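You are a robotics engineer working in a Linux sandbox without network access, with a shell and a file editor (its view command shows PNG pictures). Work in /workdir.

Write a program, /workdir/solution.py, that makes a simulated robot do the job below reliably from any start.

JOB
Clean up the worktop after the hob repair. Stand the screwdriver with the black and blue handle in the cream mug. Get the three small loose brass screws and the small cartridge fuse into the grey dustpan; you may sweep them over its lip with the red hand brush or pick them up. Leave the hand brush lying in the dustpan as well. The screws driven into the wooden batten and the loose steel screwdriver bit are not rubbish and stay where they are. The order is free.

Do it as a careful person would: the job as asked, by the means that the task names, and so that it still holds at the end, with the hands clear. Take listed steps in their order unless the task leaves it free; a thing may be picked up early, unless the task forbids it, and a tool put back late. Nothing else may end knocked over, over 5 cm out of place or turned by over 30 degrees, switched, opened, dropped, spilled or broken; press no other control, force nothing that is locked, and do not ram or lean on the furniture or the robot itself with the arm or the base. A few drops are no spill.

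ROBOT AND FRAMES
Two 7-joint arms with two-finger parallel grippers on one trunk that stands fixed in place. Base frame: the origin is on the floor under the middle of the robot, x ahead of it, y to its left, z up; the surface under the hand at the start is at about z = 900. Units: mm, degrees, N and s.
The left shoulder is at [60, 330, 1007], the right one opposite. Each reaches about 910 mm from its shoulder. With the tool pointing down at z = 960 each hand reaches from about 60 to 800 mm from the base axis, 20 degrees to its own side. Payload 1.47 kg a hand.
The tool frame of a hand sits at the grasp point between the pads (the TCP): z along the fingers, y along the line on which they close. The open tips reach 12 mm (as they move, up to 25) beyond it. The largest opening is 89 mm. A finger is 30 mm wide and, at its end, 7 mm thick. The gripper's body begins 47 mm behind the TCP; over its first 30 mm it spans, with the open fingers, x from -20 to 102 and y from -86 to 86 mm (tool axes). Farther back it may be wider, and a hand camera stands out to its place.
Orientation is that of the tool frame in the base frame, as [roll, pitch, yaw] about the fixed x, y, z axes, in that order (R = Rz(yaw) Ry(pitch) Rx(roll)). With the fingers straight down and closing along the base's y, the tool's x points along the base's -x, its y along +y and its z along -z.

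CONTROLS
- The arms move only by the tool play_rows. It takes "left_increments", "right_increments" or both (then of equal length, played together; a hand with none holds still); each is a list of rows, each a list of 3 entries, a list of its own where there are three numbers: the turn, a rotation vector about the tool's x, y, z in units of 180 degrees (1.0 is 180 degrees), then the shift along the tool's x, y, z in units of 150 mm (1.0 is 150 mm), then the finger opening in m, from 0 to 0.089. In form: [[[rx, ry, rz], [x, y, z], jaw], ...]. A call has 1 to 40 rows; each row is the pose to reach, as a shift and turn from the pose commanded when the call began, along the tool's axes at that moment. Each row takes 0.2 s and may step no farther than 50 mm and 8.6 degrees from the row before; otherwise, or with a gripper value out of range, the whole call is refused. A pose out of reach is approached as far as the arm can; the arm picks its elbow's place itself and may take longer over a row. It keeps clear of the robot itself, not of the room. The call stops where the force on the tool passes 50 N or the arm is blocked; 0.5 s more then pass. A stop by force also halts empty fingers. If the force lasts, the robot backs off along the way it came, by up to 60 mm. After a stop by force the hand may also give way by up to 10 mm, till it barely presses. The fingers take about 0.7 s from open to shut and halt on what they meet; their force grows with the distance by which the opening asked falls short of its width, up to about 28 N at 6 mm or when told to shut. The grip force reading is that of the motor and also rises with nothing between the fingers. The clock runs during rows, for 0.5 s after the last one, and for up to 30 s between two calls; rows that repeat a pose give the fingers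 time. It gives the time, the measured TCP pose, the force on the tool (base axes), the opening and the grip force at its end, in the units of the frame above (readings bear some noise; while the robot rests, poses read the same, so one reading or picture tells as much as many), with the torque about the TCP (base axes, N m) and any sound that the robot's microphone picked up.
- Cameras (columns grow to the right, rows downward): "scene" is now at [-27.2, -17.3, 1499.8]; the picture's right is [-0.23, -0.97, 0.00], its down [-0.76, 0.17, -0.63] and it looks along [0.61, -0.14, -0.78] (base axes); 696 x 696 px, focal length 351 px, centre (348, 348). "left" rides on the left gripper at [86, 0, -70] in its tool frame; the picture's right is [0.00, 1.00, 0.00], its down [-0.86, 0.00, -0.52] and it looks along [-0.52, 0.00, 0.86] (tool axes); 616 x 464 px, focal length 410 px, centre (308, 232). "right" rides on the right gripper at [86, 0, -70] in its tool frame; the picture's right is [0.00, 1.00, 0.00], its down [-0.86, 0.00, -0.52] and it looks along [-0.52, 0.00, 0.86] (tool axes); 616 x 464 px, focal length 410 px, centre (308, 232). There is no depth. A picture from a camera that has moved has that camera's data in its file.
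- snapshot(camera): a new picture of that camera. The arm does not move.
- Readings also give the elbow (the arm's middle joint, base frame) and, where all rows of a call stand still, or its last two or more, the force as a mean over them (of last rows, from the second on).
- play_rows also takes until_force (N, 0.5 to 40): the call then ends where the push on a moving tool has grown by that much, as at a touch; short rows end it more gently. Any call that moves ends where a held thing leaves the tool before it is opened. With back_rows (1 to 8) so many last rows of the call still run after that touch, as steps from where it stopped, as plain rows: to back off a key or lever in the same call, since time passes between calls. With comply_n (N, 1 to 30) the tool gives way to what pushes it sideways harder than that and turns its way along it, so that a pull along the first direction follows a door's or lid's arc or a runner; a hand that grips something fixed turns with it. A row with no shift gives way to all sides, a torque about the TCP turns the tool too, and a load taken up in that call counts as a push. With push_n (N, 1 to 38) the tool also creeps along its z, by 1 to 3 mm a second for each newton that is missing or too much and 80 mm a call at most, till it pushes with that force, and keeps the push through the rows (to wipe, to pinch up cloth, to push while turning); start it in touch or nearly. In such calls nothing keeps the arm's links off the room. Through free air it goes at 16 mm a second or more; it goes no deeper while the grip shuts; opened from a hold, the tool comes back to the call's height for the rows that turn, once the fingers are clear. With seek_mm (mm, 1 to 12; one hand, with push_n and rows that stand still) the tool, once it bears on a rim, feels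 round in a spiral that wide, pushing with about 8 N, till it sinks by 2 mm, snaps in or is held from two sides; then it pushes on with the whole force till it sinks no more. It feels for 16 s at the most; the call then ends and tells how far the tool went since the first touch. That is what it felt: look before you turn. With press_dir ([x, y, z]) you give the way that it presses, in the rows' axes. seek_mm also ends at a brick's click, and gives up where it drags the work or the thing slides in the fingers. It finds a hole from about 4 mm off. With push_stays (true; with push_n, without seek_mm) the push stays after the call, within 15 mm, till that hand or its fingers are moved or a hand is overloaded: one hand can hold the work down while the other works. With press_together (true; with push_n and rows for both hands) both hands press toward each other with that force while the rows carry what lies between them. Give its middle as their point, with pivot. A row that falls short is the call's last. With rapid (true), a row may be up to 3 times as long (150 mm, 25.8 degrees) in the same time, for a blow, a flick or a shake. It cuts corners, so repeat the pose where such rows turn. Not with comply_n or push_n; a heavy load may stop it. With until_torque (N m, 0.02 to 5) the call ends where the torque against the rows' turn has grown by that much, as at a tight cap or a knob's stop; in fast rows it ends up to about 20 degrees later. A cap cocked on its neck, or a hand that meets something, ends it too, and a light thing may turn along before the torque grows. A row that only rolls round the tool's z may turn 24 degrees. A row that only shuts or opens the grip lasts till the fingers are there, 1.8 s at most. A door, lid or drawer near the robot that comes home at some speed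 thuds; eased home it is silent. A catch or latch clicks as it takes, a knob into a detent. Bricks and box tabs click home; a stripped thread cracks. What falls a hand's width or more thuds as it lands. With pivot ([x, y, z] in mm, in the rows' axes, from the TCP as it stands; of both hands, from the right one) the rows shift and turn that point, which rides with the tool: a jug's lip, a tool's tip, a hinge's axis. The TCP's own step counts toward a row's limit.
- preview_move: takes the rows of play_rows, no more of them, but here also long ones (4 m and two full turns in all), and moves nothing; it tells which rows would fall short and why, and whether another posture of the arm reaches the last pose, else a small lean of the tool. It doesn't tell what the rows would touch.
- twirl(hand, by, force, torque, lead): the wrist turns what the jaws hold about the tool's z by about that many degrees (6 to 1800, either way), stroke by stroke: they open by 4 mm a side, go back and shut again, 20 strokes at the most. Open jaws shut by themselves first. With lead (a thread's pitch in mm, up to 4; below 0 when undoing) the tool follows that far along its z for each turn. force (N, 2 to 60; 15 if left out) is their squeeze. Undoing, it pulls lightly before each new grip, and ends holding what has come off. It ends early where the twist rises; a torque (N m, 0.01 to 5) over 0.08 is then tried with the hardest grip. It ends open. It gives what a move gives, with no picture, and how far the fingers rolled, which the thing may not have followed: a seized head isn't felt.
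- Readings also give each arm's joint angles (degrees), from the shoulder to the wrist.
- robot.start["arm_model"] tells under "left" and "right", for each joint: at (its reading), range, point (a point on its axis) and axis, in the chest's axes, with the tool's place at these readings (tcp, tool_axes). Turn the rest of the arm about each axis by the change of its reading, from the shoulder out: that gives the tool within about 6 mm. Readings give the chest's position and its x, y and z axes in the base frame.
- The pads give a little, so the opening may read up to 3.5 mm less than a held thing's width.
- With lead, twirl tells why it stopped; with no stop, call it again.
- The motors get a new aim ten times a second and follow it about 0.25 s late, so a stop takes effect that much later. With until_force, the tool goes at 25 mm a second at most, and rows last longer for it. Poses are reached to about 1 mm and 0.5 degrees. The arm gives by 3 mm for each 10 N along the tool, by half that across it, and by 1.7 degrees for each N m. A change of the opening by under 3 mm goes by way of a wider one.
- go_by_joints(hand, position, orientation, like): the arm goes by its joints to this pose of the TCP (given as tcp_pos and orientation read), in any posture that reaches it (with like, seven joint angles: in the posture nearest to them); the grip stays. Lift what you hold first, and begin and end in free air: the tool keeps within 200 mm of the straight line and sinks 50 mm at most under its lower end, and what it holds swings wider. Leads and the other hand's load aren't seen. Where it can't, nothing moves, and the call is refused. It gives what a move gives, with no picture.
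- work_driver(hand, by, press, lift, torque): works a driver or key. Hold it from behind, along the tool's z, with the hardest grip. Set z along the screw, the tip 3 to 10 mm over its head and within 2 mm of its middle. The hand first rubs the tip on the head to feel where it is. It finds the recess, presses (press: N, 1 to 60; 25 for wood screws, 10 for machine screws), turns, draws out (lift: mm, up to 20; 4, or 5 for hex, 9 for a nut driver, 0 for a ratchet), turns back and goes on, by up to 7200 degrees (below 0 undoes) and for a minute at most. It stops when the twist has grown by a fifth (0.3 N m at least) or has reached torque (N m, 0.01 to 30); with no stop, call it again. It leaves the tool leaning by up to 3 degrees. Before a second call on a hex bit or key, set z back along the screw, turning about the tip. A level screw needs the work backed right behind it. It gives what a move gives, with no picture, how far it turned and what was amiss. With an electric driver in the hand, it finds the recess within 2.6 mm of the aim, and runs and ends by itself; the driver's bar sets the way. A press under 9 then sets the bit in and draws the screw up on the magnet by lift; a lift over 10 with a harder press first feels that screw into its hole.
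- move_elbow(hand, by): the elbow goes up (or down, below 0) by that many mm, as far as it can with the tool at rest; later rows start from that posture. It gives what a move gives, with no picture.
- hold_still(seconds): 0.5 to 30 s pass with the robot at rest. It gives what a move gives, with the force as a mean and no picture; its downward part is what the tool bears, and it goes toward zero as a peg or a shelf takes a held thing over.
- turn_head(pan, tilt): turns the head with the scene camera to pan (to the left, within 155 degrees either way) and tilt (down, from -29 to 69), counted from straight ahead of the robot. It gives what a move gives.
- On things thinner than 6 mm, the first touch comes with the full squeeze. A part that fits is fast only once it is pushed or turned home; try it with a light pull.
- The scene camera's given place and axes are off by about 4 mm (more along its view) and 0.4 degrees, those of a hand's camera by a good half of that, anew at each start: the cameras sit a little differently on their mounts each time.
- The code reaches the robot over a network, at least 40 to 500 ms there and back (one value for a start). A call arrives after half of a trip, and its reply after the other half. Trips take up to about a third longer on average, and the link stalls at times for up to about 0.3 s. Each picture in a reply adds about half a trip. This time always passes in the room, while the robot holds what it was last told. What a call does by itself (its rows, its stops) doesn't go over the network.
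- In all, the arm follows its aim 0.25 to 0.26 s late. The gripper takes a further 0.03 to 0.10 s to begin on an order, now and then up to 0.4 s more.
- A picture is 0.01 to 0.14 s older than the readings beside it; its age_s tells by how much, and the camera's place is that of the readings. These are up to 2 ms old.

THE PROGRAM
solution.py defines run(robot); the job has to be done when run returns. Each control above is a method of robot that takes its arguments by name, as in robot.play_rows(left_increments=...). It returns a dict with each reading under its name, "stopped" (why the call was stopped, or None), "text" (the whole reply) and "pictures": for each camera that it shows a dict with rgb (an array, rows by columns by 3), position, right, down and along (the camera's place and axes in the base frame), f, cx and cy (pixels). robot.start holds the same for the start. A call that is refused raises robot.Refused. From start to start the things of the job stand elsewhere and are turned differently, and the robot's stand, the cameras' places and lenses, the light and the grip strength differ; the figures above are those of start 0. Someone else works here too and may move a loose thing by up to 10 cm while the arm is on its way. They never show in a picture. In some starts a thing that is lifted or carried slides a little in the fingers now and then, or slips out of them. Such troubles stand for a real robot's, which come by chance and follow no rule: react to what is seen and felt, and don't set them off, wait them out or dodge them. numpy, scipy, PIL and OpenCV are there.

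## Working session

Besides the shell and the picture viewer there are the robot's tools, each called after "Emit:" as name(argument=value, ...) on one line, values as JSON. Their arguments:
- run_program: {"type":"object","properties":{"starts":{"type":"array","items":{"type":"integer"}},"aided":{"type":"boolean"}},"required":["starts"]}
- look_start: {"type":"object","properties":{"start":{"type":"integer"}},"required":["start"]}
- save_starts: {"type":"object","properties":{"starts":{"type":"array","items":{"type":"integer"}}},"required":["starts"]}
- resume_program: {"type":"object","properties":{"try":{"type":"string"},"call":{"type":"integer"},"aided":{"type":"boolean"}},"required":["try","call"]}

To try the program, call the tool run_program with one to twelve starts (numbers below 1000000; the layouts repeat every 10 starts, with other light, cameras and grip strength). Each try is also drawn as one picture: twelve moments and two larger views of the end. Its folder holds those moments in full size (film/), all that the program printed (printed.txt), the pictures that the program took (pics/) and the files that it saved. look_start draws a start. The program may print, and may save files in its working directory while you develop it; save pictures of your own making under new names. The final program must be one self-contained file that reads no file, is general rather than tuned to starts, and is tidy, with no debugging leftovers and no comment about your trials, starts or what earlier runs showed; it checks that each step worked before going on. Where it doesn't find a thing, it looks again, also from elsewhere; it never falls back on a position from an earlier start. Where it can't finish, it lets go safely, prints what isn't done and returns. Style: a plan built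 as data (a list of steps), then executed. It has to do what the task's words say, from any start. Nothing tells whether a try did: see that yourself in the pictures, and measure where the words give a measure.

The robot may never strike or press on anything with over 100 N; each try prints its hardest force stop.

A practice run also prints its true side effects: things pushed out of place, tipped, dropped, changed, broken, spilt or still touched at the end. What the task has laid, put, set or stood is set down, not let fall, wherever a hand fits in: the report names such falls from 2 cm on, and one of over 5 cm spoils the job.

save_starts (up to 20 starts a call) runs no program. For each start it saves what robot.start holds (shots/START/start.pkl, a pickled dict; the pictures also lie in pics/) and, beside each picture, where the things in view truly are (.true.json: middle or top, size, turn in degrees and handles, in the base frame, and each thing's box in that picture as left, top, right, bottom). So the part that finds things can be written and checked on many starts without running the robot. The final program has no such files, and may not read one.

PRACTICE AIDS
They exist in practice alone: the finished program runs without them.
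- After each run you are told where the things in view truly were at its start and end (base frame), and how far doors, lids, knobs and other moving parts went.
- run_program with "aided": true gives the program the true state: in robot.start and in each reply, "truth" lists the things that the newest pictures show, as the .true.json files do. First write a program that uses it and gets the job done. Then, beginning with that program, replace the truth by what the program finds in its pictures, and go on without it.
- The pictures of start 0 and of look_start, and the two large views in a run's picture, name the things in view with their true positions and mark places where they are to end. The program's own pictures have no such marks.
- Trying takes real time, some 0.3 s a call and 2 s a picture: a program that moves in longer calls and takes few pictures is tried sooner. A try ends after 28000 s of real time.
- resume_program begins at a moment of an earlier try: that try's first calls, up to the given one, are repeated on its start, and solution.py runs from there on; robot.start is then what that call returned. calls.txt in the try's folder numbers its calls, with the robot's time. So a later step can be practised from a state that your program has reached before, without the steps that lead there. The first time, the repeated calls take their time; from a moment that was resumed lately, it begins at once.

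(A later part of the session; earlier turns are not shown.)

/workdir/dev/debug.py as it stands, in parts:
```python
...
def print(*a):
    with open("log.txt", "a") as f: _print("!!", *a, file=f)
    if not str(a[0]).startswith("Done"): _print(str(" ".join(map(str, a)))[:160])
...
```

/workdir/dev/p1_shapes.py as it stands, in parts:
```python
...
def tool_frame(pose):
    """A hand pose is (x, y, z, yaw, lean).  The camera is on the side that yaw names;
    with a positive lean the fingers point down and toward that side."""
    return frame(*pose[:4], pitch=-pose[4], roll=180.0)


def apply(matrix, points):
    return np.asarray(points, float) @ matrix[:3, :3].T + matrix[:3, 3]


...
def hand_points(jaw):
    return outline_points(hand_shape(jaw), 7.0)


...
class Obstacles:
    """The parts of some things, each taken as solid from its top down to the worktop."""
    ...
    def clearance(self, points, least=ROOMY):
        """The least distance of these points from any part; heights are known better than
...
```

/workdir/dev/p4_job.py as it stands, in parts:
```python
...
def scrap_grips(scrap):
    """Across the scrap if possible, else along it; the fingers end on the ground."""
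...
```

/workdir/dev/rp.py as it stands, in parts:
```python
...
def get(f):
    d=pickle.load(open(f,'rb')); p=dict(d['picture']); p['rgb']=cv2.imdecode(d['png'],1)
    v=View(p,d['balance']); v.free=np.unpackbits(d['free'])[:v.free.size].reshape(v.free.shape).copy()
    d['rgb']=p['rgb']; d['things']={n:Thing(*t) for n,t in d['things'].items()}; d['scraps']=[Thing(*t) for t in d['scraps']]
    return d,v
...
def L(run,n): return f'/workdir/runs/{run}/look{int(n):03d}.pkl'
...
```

```bash
cd /workdir; cat > dev/t1.py <<'E'
exec(open('/workdir/dev/rp.py').read().split("if __name__")[0])
for n in (76,79):
    d,v=get(L('010_start6066',n))
    s=d['scraps'][0]
    ways=sorted(scrap_grips(s),key=lambda w:w.cost)[:10]
    for w in ways:
        print(n,round(w.cost,1),w.pose,w.jaw,[round(float(Obstacles([(t.name,t.frame)]).clearance(apply(tool_frame(w.pose),hand_points(w.jaw)))),1) for t in [*d['things'].values(),*d['scraps'][1:]]])
E
python3 dev/t1.py | sed -n '1,4p;11,14p'; ls runs/010_start888 | grep look | tail -22 | tr '\n' ' '; grep -E "held" runs/010_start888/log.txt | cut -c1-30
```

```text
76 0.0 [421.36 -70.38 924.67 178.74   0.  ] 30 [9.5, 15.0, 15.0, 15.0, 15.0, 15.0, 15.0]
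76 0.0 [421.36 -70.38 924.67 358.74   0.  ] 30 [9.5, 15.0, 15.0, 15.0, 15.0, 15.0, 15.0]
76 6.0 [421.36 -70.38 924.92 178.74   0.  ] 24 [11.7, 15.0, 15.0, 15.0, 15.0, 15.0, 15.0]
76 6.0 [421.36 -70.38 924.92 358.74   0.  ] 24 [11.7, 15.0, 15.0, 15.0, 15.0, 15.0, 15.0]
79 0.0 [ 421.1   -70.81  924.67 -178.77    0.  ] 30 [10.3, 15.0, 15.0, 15.0, 15.0, 15.0, 15.0]
79 0.0 [421.1  -70.81 924.67   1.23   0.  ] 30 [10.3, 15.0, 15.0, 15.0, 15.0, 15.0, 15.0]
79 6.0 [ 421.1   -70.81  924.92 -178.77    0.  ] 24 [12.5, 15.0, 15.0, 15.0, 15.0, 15.0, 15.0]
79 6.0 [421.1  -70.81 924.92   1.23   0.  ] 24 [12.5, 15.0, 15.0, 15.0, 15.0, 15.0, 15.0]
look105.pkl look108.pkl look109.pkl look111.pkl look112.pkl look118.pkl look120.pkl look123.pkl look126.pkl look131.pkl look132.pkl look135.pkl look136.pkl look138.pkl look139.pkl look142.pkl look147.pkl look149.pkl look151.pkl look153.pkl look156.pkl look158.pkl [105 170s]   held brush 0.38 -
[109 176s]   held brush 0.39 -
[112 181s]   held brush 0.79 -
[132 214s]   held screwdriver 
[136 219s]   held screwdriver 
[139 224s]   held screwdriver 
```

```bash
cd /workdir/dev && wc -l p*.py debug.py rp.py && cat build.sh && cat p1_shapes.py
```

```text
  237 p1_shapes.py
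  278 p2_vision.py
  123 p3_arm.py
  462 p4_job.py
   74 debug.py
   31 rp.py
 1205 total
#!/bin/bash
cd /workdir/dev
if [ "$1" = final ]; then cat p1_shapes.py p2_vision.py p3_arm.py p4_job.py | grep -vE '^ *(NOTE|HELD|MUGSCORE)\(' > ../solution.py
else cat p1_shapes.py p2_vision.py p3_arm.py p4_job.py debug.py > ../solution.py
sed -i 's/^def run(robot):\n    r = _Robot/&/' ../solution.py; fi
python3 -c "import sys; sys.path.insert(0,'/workdir'); import solution"; wc -l ../solution.py
"""Clean up the worktop after the hob repair.

The fuse and the brass screws are picked up and set down in the dustpan, the brush is
laid in front of them, and the screwdriver is stood in the mug, tip down.  Things are
found by matching their outlines and colours in the pictures, and every move is checked
for clearance from what has been seen.  Units: mm, degrees, N.
"""
from collections import namedtuple
from copy import copy
from functools import lru_cache, partial
from itertools import combinations, product

import cv2
import numpy as np
from scipy.optimize import minimize
from scipy.spatial import ConvexHull
from scipy.spatial.transform import Rotation

TOP = 900.0     # height of the worktop
SCRAPS = 4      # three brass screws and the fuse
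ROOMY = 15.0    # more clearance than this is not looked for
UP = np.array([0.0, 0.0, 1.0])


class Setback(Exception):
    """A step did not go as expected and has to be begun again."""


# ---------------------------------------------------------------- geometry

def wrap(angle):
    return (angle + 180.0) % 360.0 - 180.0


def heading(vector):
    return np.degrees(np.arctan2(vector[1], vector[0]))


def toward(angle):
    return np.array([np.cos(np.radians(angle)), np.sin(np.radians(angle)), 0.0])


def gap(a, b):
    """Distance between two places, seen from above."""
    return float(np.hypot(a[0] - b[0], a[1] - b[1]))


def ramp(value, low, high):
    return np.clip((value - low) / (high - low), 0.0, 1.0)


def frame(x, y, z, yaw=0.0, pitch=0.0, roll=0.0):
    matrix = np.eye(4)
    matrix[:3, :3] = Rotation.from_euler("xyz", [roll, pitch, yaw], degrees=True).as_matrix()
    matrix[:3, 3] = x, y, z
    return matrix


def tool_frame(pose):
    """A hand pose is (x, y, z, yaw, lean).  The camera is on the side that yaw names;
    with a positive lean the fingers point down and toward that side."""
    return frame(*pose[:4], pitch=-pose[4], roll=180.0)


def apply(matrix, points):
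    return np.asarray(points, float) @ matrix[:3, :3].T + matrix[:3, 3]


def pose_with(point, place, yaw, lean=0.0):
    """The hand pose that brings a point given in the tool frame to a place."""
    return np.array([*(place - apply(tool_frame((0, 0, 0, yaw, lean)), point)), yaw, lean])


def raised(pose, z):
    return np.array([pose[0], pose[1], z, pose[3], pose[4]])


def drawn_back(pose, distance):
    return pose_with((0, 0, distance), pose[:3], pose[3], pose[4])


def spread(path, step):
    """Poses along a path, after its first, at most step mm and step / 5 degrees apart."""
    poses = []
    for a, b in zip(path, path[1:]):
        length = max(np.linalg.norm(b[:3] - a[:3]), 5 * np.linalg.norm(b[3:] - a[3:]))
        poses += list(np.linspace(a, b, int(np.ceil(length / step - 0.01)) + 1)[1:])
    return poses or [path[-1]]


def close_to(a, b, distance):
    """Whether two hand poses differ by less than some mm and half as many degrees."""
    return np.linalg.norm(a[:3] - b[:3]) < distance and np.abs(wrap(a[3:] - b[3:])).max() < distance / 2


# ---------------------------------------------------------------- shapes
# A shape is a list of convex parts, each a colour (or None) and its corner points.

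def box(xs, ys, zs):
    return np.array(list(product(xs, ys, zs)), float)


def rod(*rings):
    """A round part along x, given as (x, radius) pairs."""
    return np.array([np.roll(radius * toward(angle), 1) + (x, 0, 0)
                     for x, radius in rings for angle in range(0, 360, 30)])


def drum(*rings):
    """A round part along z, given as (z, radius) pairs."""
    return np.array([radius * toward(angle) + z * UP
                     for z, radius in rings for angle in range(0, 360, 15)])


def ball(middle, radius):
    return drum(*((radius * z, radius * r) for z, r in ((-1, 0.4), (-0.4, 1), (0.4, 1), (1, 0.4)))) + middle


def joined(*parts):
    return np.vstack(parts)


def outline_points(shape, spacing):
    """Points along all edges and diagonals of a shape, for checking clearance."""
    points = [np.linspace(a, b, int(np.linalg.norm(a - b) / spacing) + 2)
              for _, corners in shape for a, b in combinations(corners, 2)]
    points = np.vstack(points)
    return points[np.unique(np.round(points / spacing), axis=0, return_index=True)[1]]


# Mug: origin under its middle, x toward the handle.
MUG_RIM, MUG_FLOOR, MUG_BORE = 95.0, 7.0, 35.0
MUG = [("cream", drum((0, 32), (12, 38), (MUG_RIM, 39.5))),
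       ("cream", joined(box((36, 62), (-6, 6), (72, 86)), box((76,), (-6, 6), (52, 72))))]

# Brush: origin under its middle at the bristle tips, x toward the head.
BRUSH_GRIP = np.array([42.0, 0.0, 53.0])
BRUSH = [("red", joined(box((-20, 116), (-18, 18), (44, 62)), box((142,), (-13, 13), (45, 61)))),
         ("red", joined(box((5,), (-10, 10), (52, 68)), box((-90, -134), (-10, 10), (58, 77)),
                        box((-142,), (-2, 2), (66, 72)))),
         ("cream", joined(box((-14, 132), (-23, 23), (0,)), box((-12, 130), (-15, 15), (43,))))]

# Screwdriver: origin at the tip of its bit, x from the handle toward the tip.
DRIVER_RADIUS, DRIVER_GRIP = 16.0, np.array([-135.0, 0.0, 0.0])
DRIVER = [("black", rod((-182, 6), (-176, 12), (-160, 15), (-137, 16), (-100, 12))),
          ("blue", rod((-100, 12), (-77, 13.5), (-71, 9))),
          (None, rod((-71, 4), (-16, 5), (0, 2)))]

# Dustpan: origin under the middle of the lip's edge, x into the pan.
PAN_LIP, PAN_BACK, PAN_SIDE, PAN_FLOOR = 44.0, 210.0, 119.0, 3.0
PAN = [("dark", box((0, PAN_LIP), (-121, 121), (2,))),
       ("grey", box((PAN_LIP + 6, 190), (-100, 100), (PAN_FLOOR,)))]
PAN_WALLS = [(None, box((x, x + 21), (side * PAN_SIDE, side * 123), (0, min(52, 10 + 0.3 * x))))
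             for x in range(4, 200, 21) for side in (-1, 1)]
PAN_WALLS += [(None, box((PAN_BACK - 10, 216), (-123, 123), (0, 52))),
              (None, box((PAN_BACK, 343), (-12, 12), (0, 64)))]

# Scraps: origin under their middle, x along them.
SCREW = [(None, box((-9, 9), (-5, 5), (0, 10)))]
FUSE = [(None, box((-13, 13), (-3.5, 3.5), (0, 7)))]

SHAPES = {"mug": MUG, "brush": BRUSH, "screwdriver": DRIVER, "dustpan": PAN}
SOLIDS = {**SHAPES, "dustpan": PAN_WALLS, "screw": SCREW, "fuse": FUSE}
CAMERA = np.array([86.0, 0.0, -70.0])   # in the tool frame
CAMERA_LEAN = 31.0                      # with this lean the hand camera looks straight down


def tip_reach(jaw):
    """How far the finger tips lie beyond the TCP; they swing on 55 mm links."""
    return float(np.sqrt(55.0 ** 2 - (jaw / 2 - 9.0) ** 2)) - 30.0


def hand_shape(jaw):
    tip, pad = tip_reach(jaw), jaw / 2
    knuckle = box((-8, 8), (np.interp(jaw, (0, 28, 55, 89), (56, 66, 77, 87)),),
                  (np.interp(jaw, (0, 28, 55, 89), (-42, -46, -54, -72)),))
    finger = [box((-15, 15), (pad, pad + 7), (tip - 13, tip)),
              box((-15, 15), (pad, pad + 15), (tip - 52, tip - 13)),
              joined(box((-15, 15), (pad + 2, pad + 16), (tip - 47,)), knuckle,
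                     box((-8, 8), (10, 54), (-75,)))]
    body = [box((-24, 24), (-50, 50), (-47, -75)),
            joined(box((-25, 25), (-48, 48), (-75,)), box((-38, 38), (-42, 42), (-157,))),
            box((-56, -30), (-18, 18), (-120, -82)),
            box((72, 110), (-16, 16), (-100, -62))]
    return [(None, part) for part in finger + [part * (1, -1, 1) for part in finger] + body]


@lru_cache(maxsize=None)
def hand_points(jaw):
    return outline_points(hand_shape(jaw), 7.0)


@lru_cache(maxsize=None)
def solid_points(name):
    return outline_points(SOLIDS[name], 7.0)


def middle_of(name, matrix):
    corners = joined(*(corners for _, corners in SHAPES.get(name, SCREW)))
    return apply(matrix, (corners.min(axis=0) + corners.max(axis=0)) / 2)


def stands(screwdriver):
    return screwdriver[2, 0] < -0.6


def stands_in(mug, screwdriver):
    """Whether the screwdriver passes the mug's rim on the inside, tip down."""
    if not stands(screwdriver):
        return False
    at_rim = apply(screwdriver, ((TOP + MUG_RIM - screwdriver[2, 3]) / screwdriver[2, 0], 0, 0))
    return max(gap(at_rim, mug[:, 3]), gap(screwdriver[:, 3], mug[:, 3])) < MUG_BORE + 4


def lies_in(pan, place, margin):
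    """Whether a place is over the dustpan's floor, this far behind the edge of its lip."""
    x, y, _ = apply(np.linalg.inv(pan), place)
    return margin < x < PAN_BACK and abs(y) < PAN_SIDE


class Obstacles:
    """The parts of some things, each taken as solid from its top down to the worktop."""

    def __init__(self, things):
        parts = [apply(matrix, corners) for name, matrix in things for _, corners in SOLIDS[name]]
        self.prisms = [(ConvexHull(part[:, :2]).equations, part[:, 2].max()) for part in parts]

    def clearance(self, points, least=ROOMY):
        """The least distance of these points from any part; heights are known better than
        places, so room above a part counts threefold."""
        low, high = points[:, :2].min(axis=0), points[:, :2].max(axis=0)
        for sides, top in self.prisms:
            if (np.minimum(sides[:, :2] * low, sides[:, :2] * high).sum(axis=1) + sides[:, 2]).max() < least:
                near = points[points[:, 2] < top + ROOMY / 3]
                beside = (near[:, :2] @ sides[:, :2].T + sides[:, 2]).max(axis=1)
                least = np.maximum(beside, 3 * (near[:, 2] - top)).min(initial=least)
        return least
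```

```bash
cd /workdir/dev && cat p2_vision.py
```

```text
# ---------------------------------------------------------------- vision

Fit = namedtuple("Fit", "frame score seen")         # seen: the share of it that is in view
Thing = namedtuple("Thing", "name frame blur")      # blur: how far off it may be


def balance_of(rgb):
    """A camera's white (the plain surfaces that fill most of a picture) and the tint
    that is left in its blacks after dividing by that white."""
    pixels = cv2.blur(rgb, (5, 5))[::4, ::4].reshape(-1, 3) + 1.0
    light = pixels.mean(axis=1)
    darkest, low, level, high = np.percentile(light, (10, 50, 80, 98))
    bright = (light >= low) & (light <= high)
    white = level * np.median(pixels[bright] / light[bright, None], axis=0)
    black = pixels[light <= darkest] / white
    return white, np.median(black - black.mean(axis=1, keepdims=True), axis=0)


class View:
    """A picture with its colours sorted into classes; free marks where no robot is."""

    def __init__(self, picture, balance):
        self.eye = np.array(picture["position"], float)
        self.axes = np.array([picture[axis] for axis in ("right", "down", "along")], float)
        self.focal = picture["f"]
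        self.centre = np.array([picture["cx"], picture["cy"]]) - 0.5
        rgb = picture["rgb"] / balance[0]
        rgb -= balance[1] * ramp(rgb.mean(axis=2, keepdims=True), 1.0, 0.2)
        self.rgb = cv2.GaussianBlur(np.maximum(rgb, 0).astype(np.float32), (0, 0), 0.8)
        self.free = np.ones(rgb.shape[:2], np.uint8)
        r, g, b = cv2.split(self.rgb + 0.02)
        light, red, yellow = (r + g + b) / 3, np.log(r / g), np.log((r + g) / (2 * b))
        blue, untinted = ramp(yellow, -0.12, -0.22), ramp(np.abs(red), 0.25, 0.12)
        self.colours = {
            "red": ramp(red, 0.25, 0.45) * ramp(red - yellow, 0.0, 0.1),
            "cream": ramp(yellow, 0.06, 0.12) * ramp(red, 0.16, 0.11) * ramp(light, 0.12, 0.2),
            "blue": blue * ramp(light, 0.8, 0.6),
            "black": ramp(light, 0.45, 0.32) * (1 - blue) * untinted,
            "dark": ramp(light, 0.58, 0.34) * untinted * ramp(yellow, 0.2, 0.1),
            "grey": ramp(light, 1.15, 0.6) * ramp(light, 0.25, 0.4)}

    def project(self, points):
        """Pixels and depths of points given in the base frame."""
        local = (np.asarray(points, float) - self.eye) @ self.axes.T
        depth = np.maximum(local[..., 2], 5.0)
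        return self.centre + self.focal * local[..., :2] / depth[..., None], local[..., 2]

    def on_level(self, pixels, z):
        """Where the rays through these pixels meet the level z."""
        flat = (np.asarray(pixels, float) - self.centre) / self.focal
        rays = flat @ self.axes[:2] + self.axes[2]
        return self.eye + rays * ((z - self.eye[2]) / np.minimum(rays[..., 2:], -0.05))

    def cover(self, mask, shape, matrix, margin):
        """Clear a shape's outline, widened by margin pixels, from a mask."""
        for _, corners in shape:
            pixels, depth = self.project(apply(matrix, corners))
            if depth.min() > 5:
                hull = cv2.convexHull(np.round(pixels).astype(np.int32))
                cv2.fillConvexPoly(mask, hull, 0)
                cv2.polylines(mask, [hull], True, 0, 2 * margin)

    def without(self, things, margin=3):
        """This view with some things left out of it."""
        view = copy(self)
        view.free = self.free.copy()
        for thing in things:
            view.cover(view.free, SOLIDS[thing.name], thing.frame, margin)
        return view

    def blur_at(self, place):
        """How far off a place measured in this view may be."""
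        return 0.008 * np.linalg.norm(place - self.eye) + 0.016 * gap(place, self.eye)

    def shows(self, place, radius):
        """Whether a level patch of this radius is seen from above, with nothing in front of it."""
        if gap(place, self.eye) > 0.7 * (self.eye[2] - TOP):
            return False
        return self.from_above(self.free, place - (radius, radius, 0), (9, 9), radius / 4).all()

    def match(self, shape, matrix):
        """How well a shape in this pose covers the patches of its colours, and no more."""
        parts = [(colour, *self.project(apply(matrix, corners))) for colour, corners in shape]
        depth = np.concatenate([part[2] for part in parts])
        pixels = np.vstack([part[1] for part in parts if part[0]])
        rim = int(7 * self.focal / max(depth.mean(), 60)) + 2
        low = np.maximum(pixels.min(axis=0) - rim, -300).astype(int)
        high = np.minimum(pixels.max(axis=0) + rim, 1000).astype(int)
        start, end = np.maximum(low, 0), np.minimum(high, self.free.shape[::-1])
        if depth.min() < 20 or (end - start).min() < 2:
            return Fit(matrix, 0.0, 0.0)
        names = list(dict.fromkeys(colour for colour, _ in shape))
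        labels = np.zeros((high - low)[::-1], np.uint8)
        for colour, corners, _ in sorted(parts, key=lambda part: -part[2].mean()):
            hull = cv2.convexHull(np.round((corners - low) * 16).astype(np.int32))
            cv2.fillConvexPoly(labels, hull, names.index(colour) + 1, shift=4)
        whole = np.count_nonzero(labels == 1)
        labels = labels[start[1] - low[1]:end[1] - low[1], start[0] - low[0]:end[0] - low[0]]
        window = np.s_[start[1]:end[1], start[0]:end[0]]
        free, shares, areas = self.free[window], [], []
        for label, colour in enumerate(names, 1):
            if colour:
                inside = (labels == label).astype(np.uint8)
                patch = self.colours[colour][window]
                area, hit = masked_sum(patch, inside & free)
                spill = 0.0
                if label == 1:
                    near = cv2.dilate(inside, np.ones((2 * rim + 1,) * 2, np.uint8)) - inside
                    spill = masked_sum(patch, near & free)[1]
                shares.append(hit / (area + spill + 1))
                areas.append(area)
        weights = np.minimum(areas, areas[0]) + 1.0
        score = np.exp(np.average(np.log(np.add(shares, 0.01)), weights=weights))
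        return Fit(matrix, float(score), areas[0] / max(whole, 1))

    def patches(self, mask, z, width, least, most):
        """Middle and direction of each patch of some width and area within the arms' reach,
        taken to lie at level z."""
        distance = np.linalg.norm(self.eye - self.on_level(self.centre, z))
        size = max(int(width * self.focal / distance) | 1, 3)
        mask = cv2.morphologyEx(np.uint8(mask) & self.free, cv2.MORPH_OPEN,
                                cv2.getStructuringElement(cv2.MORPH_ELLIPSE, (size, size)))
        for contour in cv2.findContours(mask, cv2.RETR_EXTERNAL, cv2.CHAIN_APPROX_SIMPLE)[0]:
            outline = self.on_level(contour[:, 0], z)[:, :2].astype(np.float32)
            middle, (long, wide), angle = cv2.minAreaRect(outline)
            if least < cv2.contourArea(outline) < most and 180 < middle[0] < 860 and abs(middle[1]) < 900:
                yield np.array([*middle, z]), angle + (90 if wide > long else 0)

    def from_above(self, image, origin, cells, cell):
        """An image of this view redrawn on a level grid whose rows run along x."""
        x, y = np.meshgrid(*(cell * np.arange(n, dtype=np.float32) for n in cells), indexing="ij")
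        pixels, _ = self.project(np.dstack([x, y, np.zeros_like(x)]) + origin)
        return cv2.remap(image, pixels.astype(np.float32), None, cv2.INTER_LINEAR)


def worth(fit):
    """A match counts for less when little of the thing is in view."""
    return fit.score * (0.5 + 0.5 * fit.seen)


def masked_sum(image, mask):
    count = cv2.countNonZero(mask)
    return count, count * cv2.mean(image, mask)[0]


def slide(matrix, step, pivot=(0, 0, 0)):
    """A pose shifted on the worktop and turned about a point of the thing."""
    x, y, _ = apply(matrix, pivot)
    return frame(x + step[0], y + step[1], 0, step[2]) @ frame(-x, -y, 0) @ matrix


def refine(views, shape, pose_of, steps):
    """The best match of a shape over some parameters, of which pose_of makes a pose."""
    def match(values):
        fits = [view.match(shape, pose_of(values)) for view in views]
        return Fit(fits[0].frame, *np.mean([fit[1:] for fit in fits], axis=0))

    def cost(values):
        fit = match(values)
        return -fit.score * (0.85 + 0.15 * fit.seen) * min(1.0, 4 * fit.seen)

    simplex = np.vstack([np.zeros(len(steps)), np.diag(steps)]) - np.array(steps) / 4
    options = {"initial_simplex": simplex, "xatol": 0.3, "fatol": 0.002, "maxfev": 150}
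    return match(minimize(cost, simplex[0], method="Nelder-Mead", options=options).x)


def refit(view, name, matrix):
    """Match a thing anew, starting from a pose and keeping to the way it rests."""
    shape = SHAPES[name]
    if name == "screwdriver" and stands(matrix):
        return refine([view], shape, lambda v: frame(*matrix[:3, 3] + (v[0], v[1], 0), 0, v[2], v[3])
                      @ frame(*-matrix[:3, 3]) @ matrix, (5, 5, 4, 4))
    pivot = shape[0][1].mean(axis=0)
    fit = refine([view], shape, lambda v: slide(matrix, v, pivot), (8, 8, 5))
    if name == "mug":
        turned = [view.match(shape, slide(fit.frame, (0, 0, turn))) for turn in range(0, 360, 10)]
        matrix = max(turned, key=lambda other: other.score).frame
        fit = refine([view], shape, lambda v: slide(matrix, v), (2, 2, 6))
    return fit


def refit_held(views, name, hand, in_hand):
    """How a thing sits in the hand now: it may have slid along itself and tipped between the pads."""
    def slid(values):
        return frame(0, 0, 12, 0, values[1]) @ frame(0, 0, -12) @ in_hand @ frame(values[0], 0, 0)

    shape = SHAPES[name]
    if name == "screwdriver":
        shape = [shape[1], shape[0], shape[2]]      # its black merges with the fingers', its blue does not
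    before = np.mean([view.match(shape, hand @ in_hand).score for view in views])
    fit = refine(views, shape, lambda values: hand @ slid(values), (10, 6))
    HELD(name, before, fit, hand, in_hand)
    return np.linalg.solve(hand, fit.frame) if fit.score > max(before + 0.06, 0.6) else in_hand


def guesses(view, name, mug):
    """Groups of rough poses in which a thing could explain a patch of its colour."""
    def laid(point, place, yaw, z=TOP, roll=0.0):
        x, y, _ = place - apply(frame(0, 0, 0, yaw, 0, roll), point)
        return frame(x, y, z, yaw, 0, roll)

    if name == "mug":
        for place, _ in view.patches(view.colours["cream"] > 0.5, TOP + 60, 20, 2500, 25000):
            yield [laid((back, 0, 0), place, yaw) for yaw in range(0, 360, 45) for back in (0, 15)]
    elif name == "dustpan":
        for level in (0.5, 0.95):
            for place, yaw in view.patches(view.colours["dark"] > level, TOP + 2, 24, 2500, 22000):
                yield [laid((PAN_LIP / 2, along, 0), place, yaw + turn)
                       for turn in (90, -90) for along in range(-75, 76, 25)]
    elif name == "screwdriver":
        handle = view.colours["black"] + view.colours["blue"] > 0.5
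        for place, yaw in view.patches(handle, TOP + 15, 14, 1200, 6000):
            yield [laid((along, 0, 0), place, yaw + turn, TOP + 14)
                   for turn in (0, 180) for along in (-126, -140, -112)]
        if mug is not None:
            yield [frame(*mug[:3, 3] + MUG_FLOOR * UP + off * toward(yaw), yaw, 90 - lean)
                   for yaw in range(0, 360, 20) for off, lean in ((22, 27), (5, 18))]
    else:
        for roll, z in ((0, TOP), (90, TOP + 19), (-90, TOP + 19)):
            for place, yaw in view.patches(view.colours["red"] > 0.5, TOP + (20 if roll else 60), 9, 1200, 20000):
                yield [laid((along, 0, 60), place, yaw + turn, z, roll)
                       for turn in (0, 180) for along in (0, 35, -35, 70, -70)]


def search(view, name, mug):
    """The best match of a thing anywhere in a view."""
    fits = [Fit(None, 0.0, 0.0)]
    for group in guesses(view, name, mug):
        rough = max((view.match(SHAPES[name], matrix) for matrix in group), key=worth)
        if rough.score > 0.3:
            fit = refit(view, name, rough.frame)
            if name != "screwdriver" or not stands(fit.frame) or stands_in(mug, fit.frame):
                fits.append(fit)
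    return max(fits, key=worth)


def find_scraps(view, pan, cell=0.7):
    """Screws and the fuse: small warm specks on the bare worktop or in the dustpan.  Brass is
    yellow; the fuse is paler, with brown rings; steel has no tint at all."""
    reach = 0.8 * (view.eye[2] - TOP) + 30
    origin = np.array([*view.eye[:2] - reach, TOP + 4])
    cells = (int(2 * reach / cell),) * 2
    image = view.from_above(view.rgb, origin, cells, cell)
    shown = view.from_above(view.free, origin, cells, cell) > 0
    if not shown.any():
        return
    image[~shown] = np.median(image[shown][::16], axis=0)
    ground = cv2.medianBlur(np.uint8(np.clip(image * 160, 0, 255)), int(35 / cell) | 1) / np.float32(160)
    r, g, b = cv2.split((image - ground * image.sum(axis=2, keepdims=True) / (ground.sum(axis=2, keepdims=True) + 0.01))
                        / np.maximum(ground, 0.7))
    warm = cv2.GaussianBlur(r - b, (0, 0), 1.5 / cell)
    count, labels, stats, centres = cv2.connectedComponentsWithStats(np.uint8(warm > 0.045))
    span = int(26 / cell)
    offsets = cell * np.dstack(np.mgrid[-span:span + 1, -span:span + 1])
    radius = np.linalg.norm(offsets, axis=2)
    for label in range(1, count):
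        column, row = np.round(centres[label]).astype(int)
        window = np.s_[row - span:row + span + 1, column - span:column + span + 1]
        if not 50 < stats[label, cv2.CC_STAT_AREA] * cell ** 2 < 420 or labels[window].shape != radius.shape:
            continue
        speck = labels[window] == label
        ring = (radius > 17) & (radius < 26) & shown[window]
        if radius[speck].max() > 19 or not shown[window][radius < 6].all() or ring.mean() < 0.1:
            continue
        weights = np.maximum((r - b)[window][speck], 0)
        place = origin + (*(cell * np.array([row, column]) + np.average(offsets[speck], 0, weights)), -4)
        around, level = image[window][ring] + 0.02, ground[window][ring][:, 1] + 0.02
        untinted = np.abs(np.log(around[:, 0] / around[:, 2])) < 0.12
        bare = np.mean(untinted & (np.abs(around[:, 1] / level - 1) < 0.15) & (level > 0.55))
        if pan is not None and lies_in(pan, place, -20):
            bare = untinted.mean()
        variances, axes = np.linalg.eigh(np.cov(offsets[speck].T, aweights=weights))
        redness = (r - g)[window][speck].sum() / weights.sum()
        NOTE(place, bare, weights.sum() * cell ** 2, redness, np.sqrt(variances), speck.sum() * cell ** 2)
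        if bare > 0.8 and weights.sum() * cell ** 2 > 6 and variances[0] < 3.0 ** 2 and redness < 0.55:
            yield Thing("fuse" if redness > 0.29 else "screw", frame(*place, heading(axes[:, 1])),
                        view.blur_at(place))
```

```bash
cd /workdir/dev && cat p3_arm.py && cat debug.py && cat rp.py && cat lg.sh
```

```text
# ---------------------------------------------------------------- the arms

Load = namedtuple("Load", "name in_hand trail")     # trail: the poses since it was gripped
FLIGHT = TOP + 310.0    # at this height the hand clears everything on the worktop


class Arm:
    """One arm with its hand.  Both arms share the readings and keep them up to date."""

    def __init__(self, robot, side, readings):
        self.robot, self.side, self.readings = robot, side, readings
        self.sign = 1 if side == "left" else -1
        self.shoulder = np.add(readings["chest position"], readings["arm_model"][side]["point"][0])
        self.rest = np.array([330.0, self.sign * 490.0, FLIGHT + 40, self.sign * 20.0, 0.0])
        self.jaw = 88.0
        self.load = None

    @property
    def frame(self):
        roll, pitch, yaw = self.readings[f"{self.side}_orientation"]
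        return frame(*self.readings[f"{self.side}_tcp_pos"], yaw, pitch, roll)

    @property
    def pose(self):
        matrix = self.frame
        yaw = heading(matrix[:, 1]) + 90
        lean = heading((-matrix[2, 2], matrix[:3, 2] @ toward(yaw)))
        return self.unwound([*matrix[:3, 3], yaw, lean])

    @property
    def width(self):
        return self.readings[f"{self.side}_gripper_width"]

    def twist(self, pose):
        """How far the wrist is turned from the middle of its range."""
        return wrap(pose[3] - heading(pose[:3] - self.shoulder))

    def unwound(self, pose):
        """The same pose, with its yaw counted the way that the wrist can turn."""
        return np.array([*pose[:3], heading(pose[:3] - self.shoulder) + self.twist(pose), pose[4]])

    def links(self):
        """The outline of the arm up to the hand, in the base frame."""
        elbow = np.array(self.readings[f"{self.side}_elbow"])
        flange, wrist = apply(self.frame, [(0, 0, -205), (0, 0, -285)])
        return [(None, joined(ball(self.shoulder - 270 * UP, 75), ball(self.shoulder, 90))),
                (None, joined(ball(self.shoulder, 90), ball(elbow, 95))),
                (None, joined(ball(elbow, 95), ball(wrist, 85))),
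                (None, joined(ball(wrist, 70), ball(flange, 55)))]

    def points(self, jaw=None):
        """Points all over the hand and its load, in the tool frame."""
        points = hand_points(round(self.width if jaw is None else jaw))
        return joined(points, apply(self.load.in_hand, solid_points(self.load.name))) if self.load else points

    def rows(self, poses):
        steps = [np.linalg.solve(self.frame, tool_frame(pose)) for pose in poses]
        return {f"{self.side}_increments": [
            [(Rotation.from_matrix(step[:3, :3]).as_rotvec() / np.pi).tolist(),
             (step[:3, 3] / 150).tolist(), self.jaw / 1000] for step in steps]}

    def can_reach(self, *path):
        poses = spread([self.pose, *map(self.unwound, path)], 200)
        return "fall short" not in self.robot.preview_move(**self.rows(poses))["text"]

    def play(self, poses, **options):
        """Go through these poses; tells whether a touch ended the move."""
        for first in range(0, len(poses), 40):
            self.readings.update(self.robot.play_rows(**self.rows(poses[first:first + 40]), **options))
            stopped = self.readings["stopped"]
            if self.load and self.width < 2:
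                raise Setback(f"the {self.load.name} slipped from the fingers")
            if stopped and options and "as much as was asked" in stopped:
                return True
            if stopped:
                raise Setback(stopped)
        if not close_to(self.pose, poses[-1], 14):
            raise Setback(f"the {self.side} arm fell short")
        return False

    def move(self, *path):
        self.play(spread([self.pose, *map(self.unwound, path)], 22 if self.load else 40))
        if self.load:
            self.load.trail.extend(path)

    def feel(self, pose, step=1.5, force=3.0):
        """Creep toward a pose; tells whether something was touched on the way."""
        return self.play(spread([self.pose, self.unwound(pose)], step), until_force=force)

    def settle(self, pose, early, force=3.0):
        """Come down on to a surface that should be met at this pose, or that much earlier."""
        if (self.feel(raised(pose, pose[2] + early), 5.0, force)
                or not self.feel(raised(pose, pose[2] - 9), 1.5, force)):
            raise Setback(f"the {self.side} hand did not touch down where it should have")

    def grip(self, jaw):
        self.jaw = float(np.clip(jaw, 0, 88))
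        self.readings.update(self.robot.play_rows(**self.rows([self.pose])))

    def release(self, by):
        self.load = None
        self.grip(self.width + by)

    def route(self, goal, obstacles, jaw=None):
        """The lowest and straightest free path to a pose; detours keep off the worktop's edge."""
        start, goal, points = self.pose, self.unwound(goal), self.points(jaw)

        def clearance(poses):
            return obstacles.clearance(joined(*(apply(tool_frame(pose), points) for pose in poses)))

        needed = min(clearance([start]), clearance([goal])) - 1.5
        aside = toward(heading(goal - start) + 90)
        for rise in (0, 20, 48, 100, 200, 300):
            a, b = (raised(end, max(end[2], min(start[2], goal[2]) + rise)) for end in (start, goal))
            for off, share, turned in product((0, 40, -40, 90, -90), (0.5, 0.2, 0.8), (None, 0, 1)):
                via = a + share * (b - a) + (*off * aside, 0, 0)
                via[3] = via[3] if turned is None else (a, b)[turned][3]
                path = [start, a, via, b, goal]
                if (not off or via[0] > min(a[0], b[0])) and clearance(spread(path, 14)) > needed:
                    return path[1:]
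        raise Setback("there is no free way")


# ================= development only
import pickle, time, traceback
np.set_printoptions(precision=1, suppress=True, linewidth=220)
_notes = []
_print = print
def print(*a):
    with open("log.txt", "a") as f: _print("!!", *a, file=f)
    if not str(a[0]).startswith("Done"): _print(str(" ".join(map(str, a)))[:160])
def NOTE(*a): _notes.append(a)
def HELD(name, before, fit, hand, in_hand):
    d = np.linalg.solve(hand @ in_hand, fit.frame); n = np.linalg.solve(hand, fit.frame)
    _r.log("  held", name, f"{before:.2f} -> {fit.score:.2f} seen {fit.seen:.2f} shift", d[:3, 3], "pitch", round(wrap(heading(n[[0, 2], 0]) - heading(in_hand[[0, 2], 0])), 1))
def MUGSCORE(fit): _r.log("  mugscore", round(fit.score, 2), round(fit.seen, 2))
_KEEP = {"case screw": 2, "13 amp fuse": 2, "hand brush": 2, "mug": 2, "dustpan": 2, "bit screwdriver": 2}
class _Robot:
    def __init__(s, r):
        s.r = r; s.start = r.start; s.Refused = r.Refused; s.n = 0; s.t = 0; s.truth = {}; s.last = dict(r.start); s.job = None
    def __getattr__(s, name):
        def call(**kw):
            out = getattr(s.r, name)(**kw); s.n += 1
            s.t = out.get("time_s", s.t); s.last.update(out)
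            if name == "preview_move" and "short" in out["text"]: s.log("preview", out["text"][:200])
            if name == "play_rows":
                h = [k for k in kw if k.endswith("increments")][0].split("_")[0]
                st = (out["stopped"] or "").replace("the force on the tool changed by as much as was asked; the commanded pose now lies on the row's line, as far along as the tool got", "TOUCH")
                extra = {k: v for k, v in out.items() if "sound" in k or "heard" in k}
                s.log("  rows", h, len(kw[h + "_increments"]), np.array(out[h + "_tcp_pos"]), np.array(out[h + "_orientation"]), "w", out[h + "_gripper_width"], "q", np.round(out[h + "_joint angles"]).astype(int), st, extra or "")
            if name == "snapshot":
                s.pic = out["pictures"][kw["camera"]]
            s.watch(out)
            return out
        return call
    def log(s, *a):
        with open("log.txt", "a") as f: _print(f"[{s.n} {s.t:.0f}s]", *a, file=f)
    def watch(s, out):
        now = {}
        for t in out.get("truth", []):
            if "centre" in t and "yaw" in t: now.setdefault(t["name"], []).append((np.array(t["centre"]), t["yaw"], t["tilt"]))
            old = s.truth.setdefault(k, [])
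            for c, yaw, tilt in v:
                if old and all(np.linalg.norm(c - o[0]) > 3 for o in old):
                    s.log("    TRUTH", k, c, yaw, tilt)
            s.truth[k] = (old + v)[-12:] if k == "case screw" else v
def _wrap(cls, name, show):
    f = getattr(cls, name)
    def g(self, *a, **k):
        r = self.robot
        if show == "enter": r.log("==", name, *[x for x in a if isinstance(x, str)], *k.values())
        before = ({n: tuple(t) for n, t in self.things.items()}, [tuple(t) for t in self.scraps])
        out = f(self, *a, **k)
        if name == "choose": r.log("  choose", out.pose, "jaw", out.jaw, "cost", round(out.cost, 1))
        if name == "picture":
            r.pics.append((r.n, a[0], r.pic, out, r.last.get("truth")))
        if name == "look":
            r.log("  look", a[0], " ".join(f"{n}{middle_of(n, t.frame)[:2]}{heading(t.frame[:, 0]):.0f}b{t.blur:.0f}" for n, t in self.things.items()), " ".join(f"{t.name[0]}{t.frame[:2, 3]}" for t in self.scraps))
        if name in ("look", "put_down"):
            for n, camera, pic, view, truth in r.pics:
                pickle.dump(dict(camera=camera, picture={**pic, "rgb": None}, png=cv2.imencode(".png", pic["rgb"])[1], balance=self.balances[camera], free=np.packbits(view.free), before=before, things={n: tuple(t) for n, t in self.things.items()},
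                             scraps=[tuple(t) for t in self.scraps], notes=list(_notes), truth=truth, arms=[(x.side, x.frame, x.width, x.load and (x.load.name, x.load.in_hand)) for x in self.arms]), open(f"look{n:03d}.pkl", "wb"))
            _notes.clear(); r.pics.clear()
        return out
    setattr(cls, name, g)
for _n in ("take_stock", "stow_scrap", "stow_brush", "stand_screwdriver", "inspect", "recover"): _wrap(Job, _n, "enter")
for _n in ("choose", "look", "picture", "put_down"): _wrap(Job, _n, "")
_run = run
def run(robot):
    r = _Robot(robot); r.pics = []; global _r; _r = r
    t0 = time.process_time()
    try: _run(r)
    except Exception: _print(traceback.format_exc(limit=-3))
    print("END calls", r.n, "time", r.t, "cpu", round(time.process_time() - t0))
import sys,glob,time,pickle; sys.path.insert(0,'/workdir/dev')
from util import sheet,uv
_notes=[]
def HELD(*a): pass
def NOTE(*a): _notes.append(a)
exec(''.join(open(f'/workdir/dev/{n}.py').read() for n in ('p1_shapes','p2_vision','p3_arm','p4_job')))
np.set_printoptions(precision=2,suppress=True,linewidth=200)
def get(f):
    d=pickle.load(open(f,'rb')); p=dict(d['picture']); p['rgb']=cv2.imdecode(d['png'],1)
    v=View(p,d['balance']); v.free=np.unpackbits(d['free'])[:v.free.size].reshape(v.free.shape).copy()
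    d['rgb']=p['rgb']; d['things']={n:Thing(*t) for n,t in d['things'].items()}; d['scraps']=[Thing(*t) for t in d['scraps']]
    return d,v
def draw(d,v,extra=(),masks=False):
    im=d['rgb'].copy(); im[v.free==0]=im[v.free==0]//2+np.uint8([0,0,60])
    for t in [*d['things'].values(),*d['scraps'],*extra]:
        for col,pts in SHAPES.get(t.name,SOLIDS[t.name]):
            px,z=v.project(apply(t.frame,pts))
            if z.min()>5: cv2.polylines(im,[cv2.convexHull(np.round(px).astype(np.int32))],True,(0,255,0) if t.blur<30 else (255,0,255),1)
    if masks:
        c=v.colours
        m=np.dstack([c['red']*255+c['cream']*220+c['dark']*90,c['cream']*220+c['dark']*90+c['black']*100,c['blue']*255+c['grey']*70])*v.free[...,None]
        im=np.hstack([im,np.uint8(np.clip(m,0,255))])
    return im
def L(run,n): return f'/workdir/runs/{run}/look{int(n):03d}.pkl'
if __name__=='__main__':
    ims=[]
    for a in sys.argv[1:]:
        run,ns=a.split(':')
        for n in ns.split(','): ims.append(draw(*get(L(run,n.rstrip('m'))),masks=n.endswith('m')))
    cols=1 if max(i.shape[1] for i in ims)>800 else 2 if len(ims)<=4 else 3
    sheet(ims,min(cols,len(ims)),'/workdir/dev/v.png',1 if len(ims)<=4 else .7)
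#!/bin/bash
# lg.sh run from to : compact log
awk -v a=$2 -v b=$3 '{n=substr($1,2)+0; if ($1=="!!") n=last; last=n; if (n>=a && n<=b) print}' /workdir/runs/$1/log.txt | sed -e 's/  */ /g' -e 's/\[ /[/g' -e 's/\.[0-9]\([] ]\)/\1/g' -e 's/\.\([] ]\)/\1/g' -e 's/stopped in row [0-9]* (\(left\|right\) hand)://' -e 's/screwdriver/drv/g; s/dustpan/pan/g' | cut -c1-${4:-210}
```

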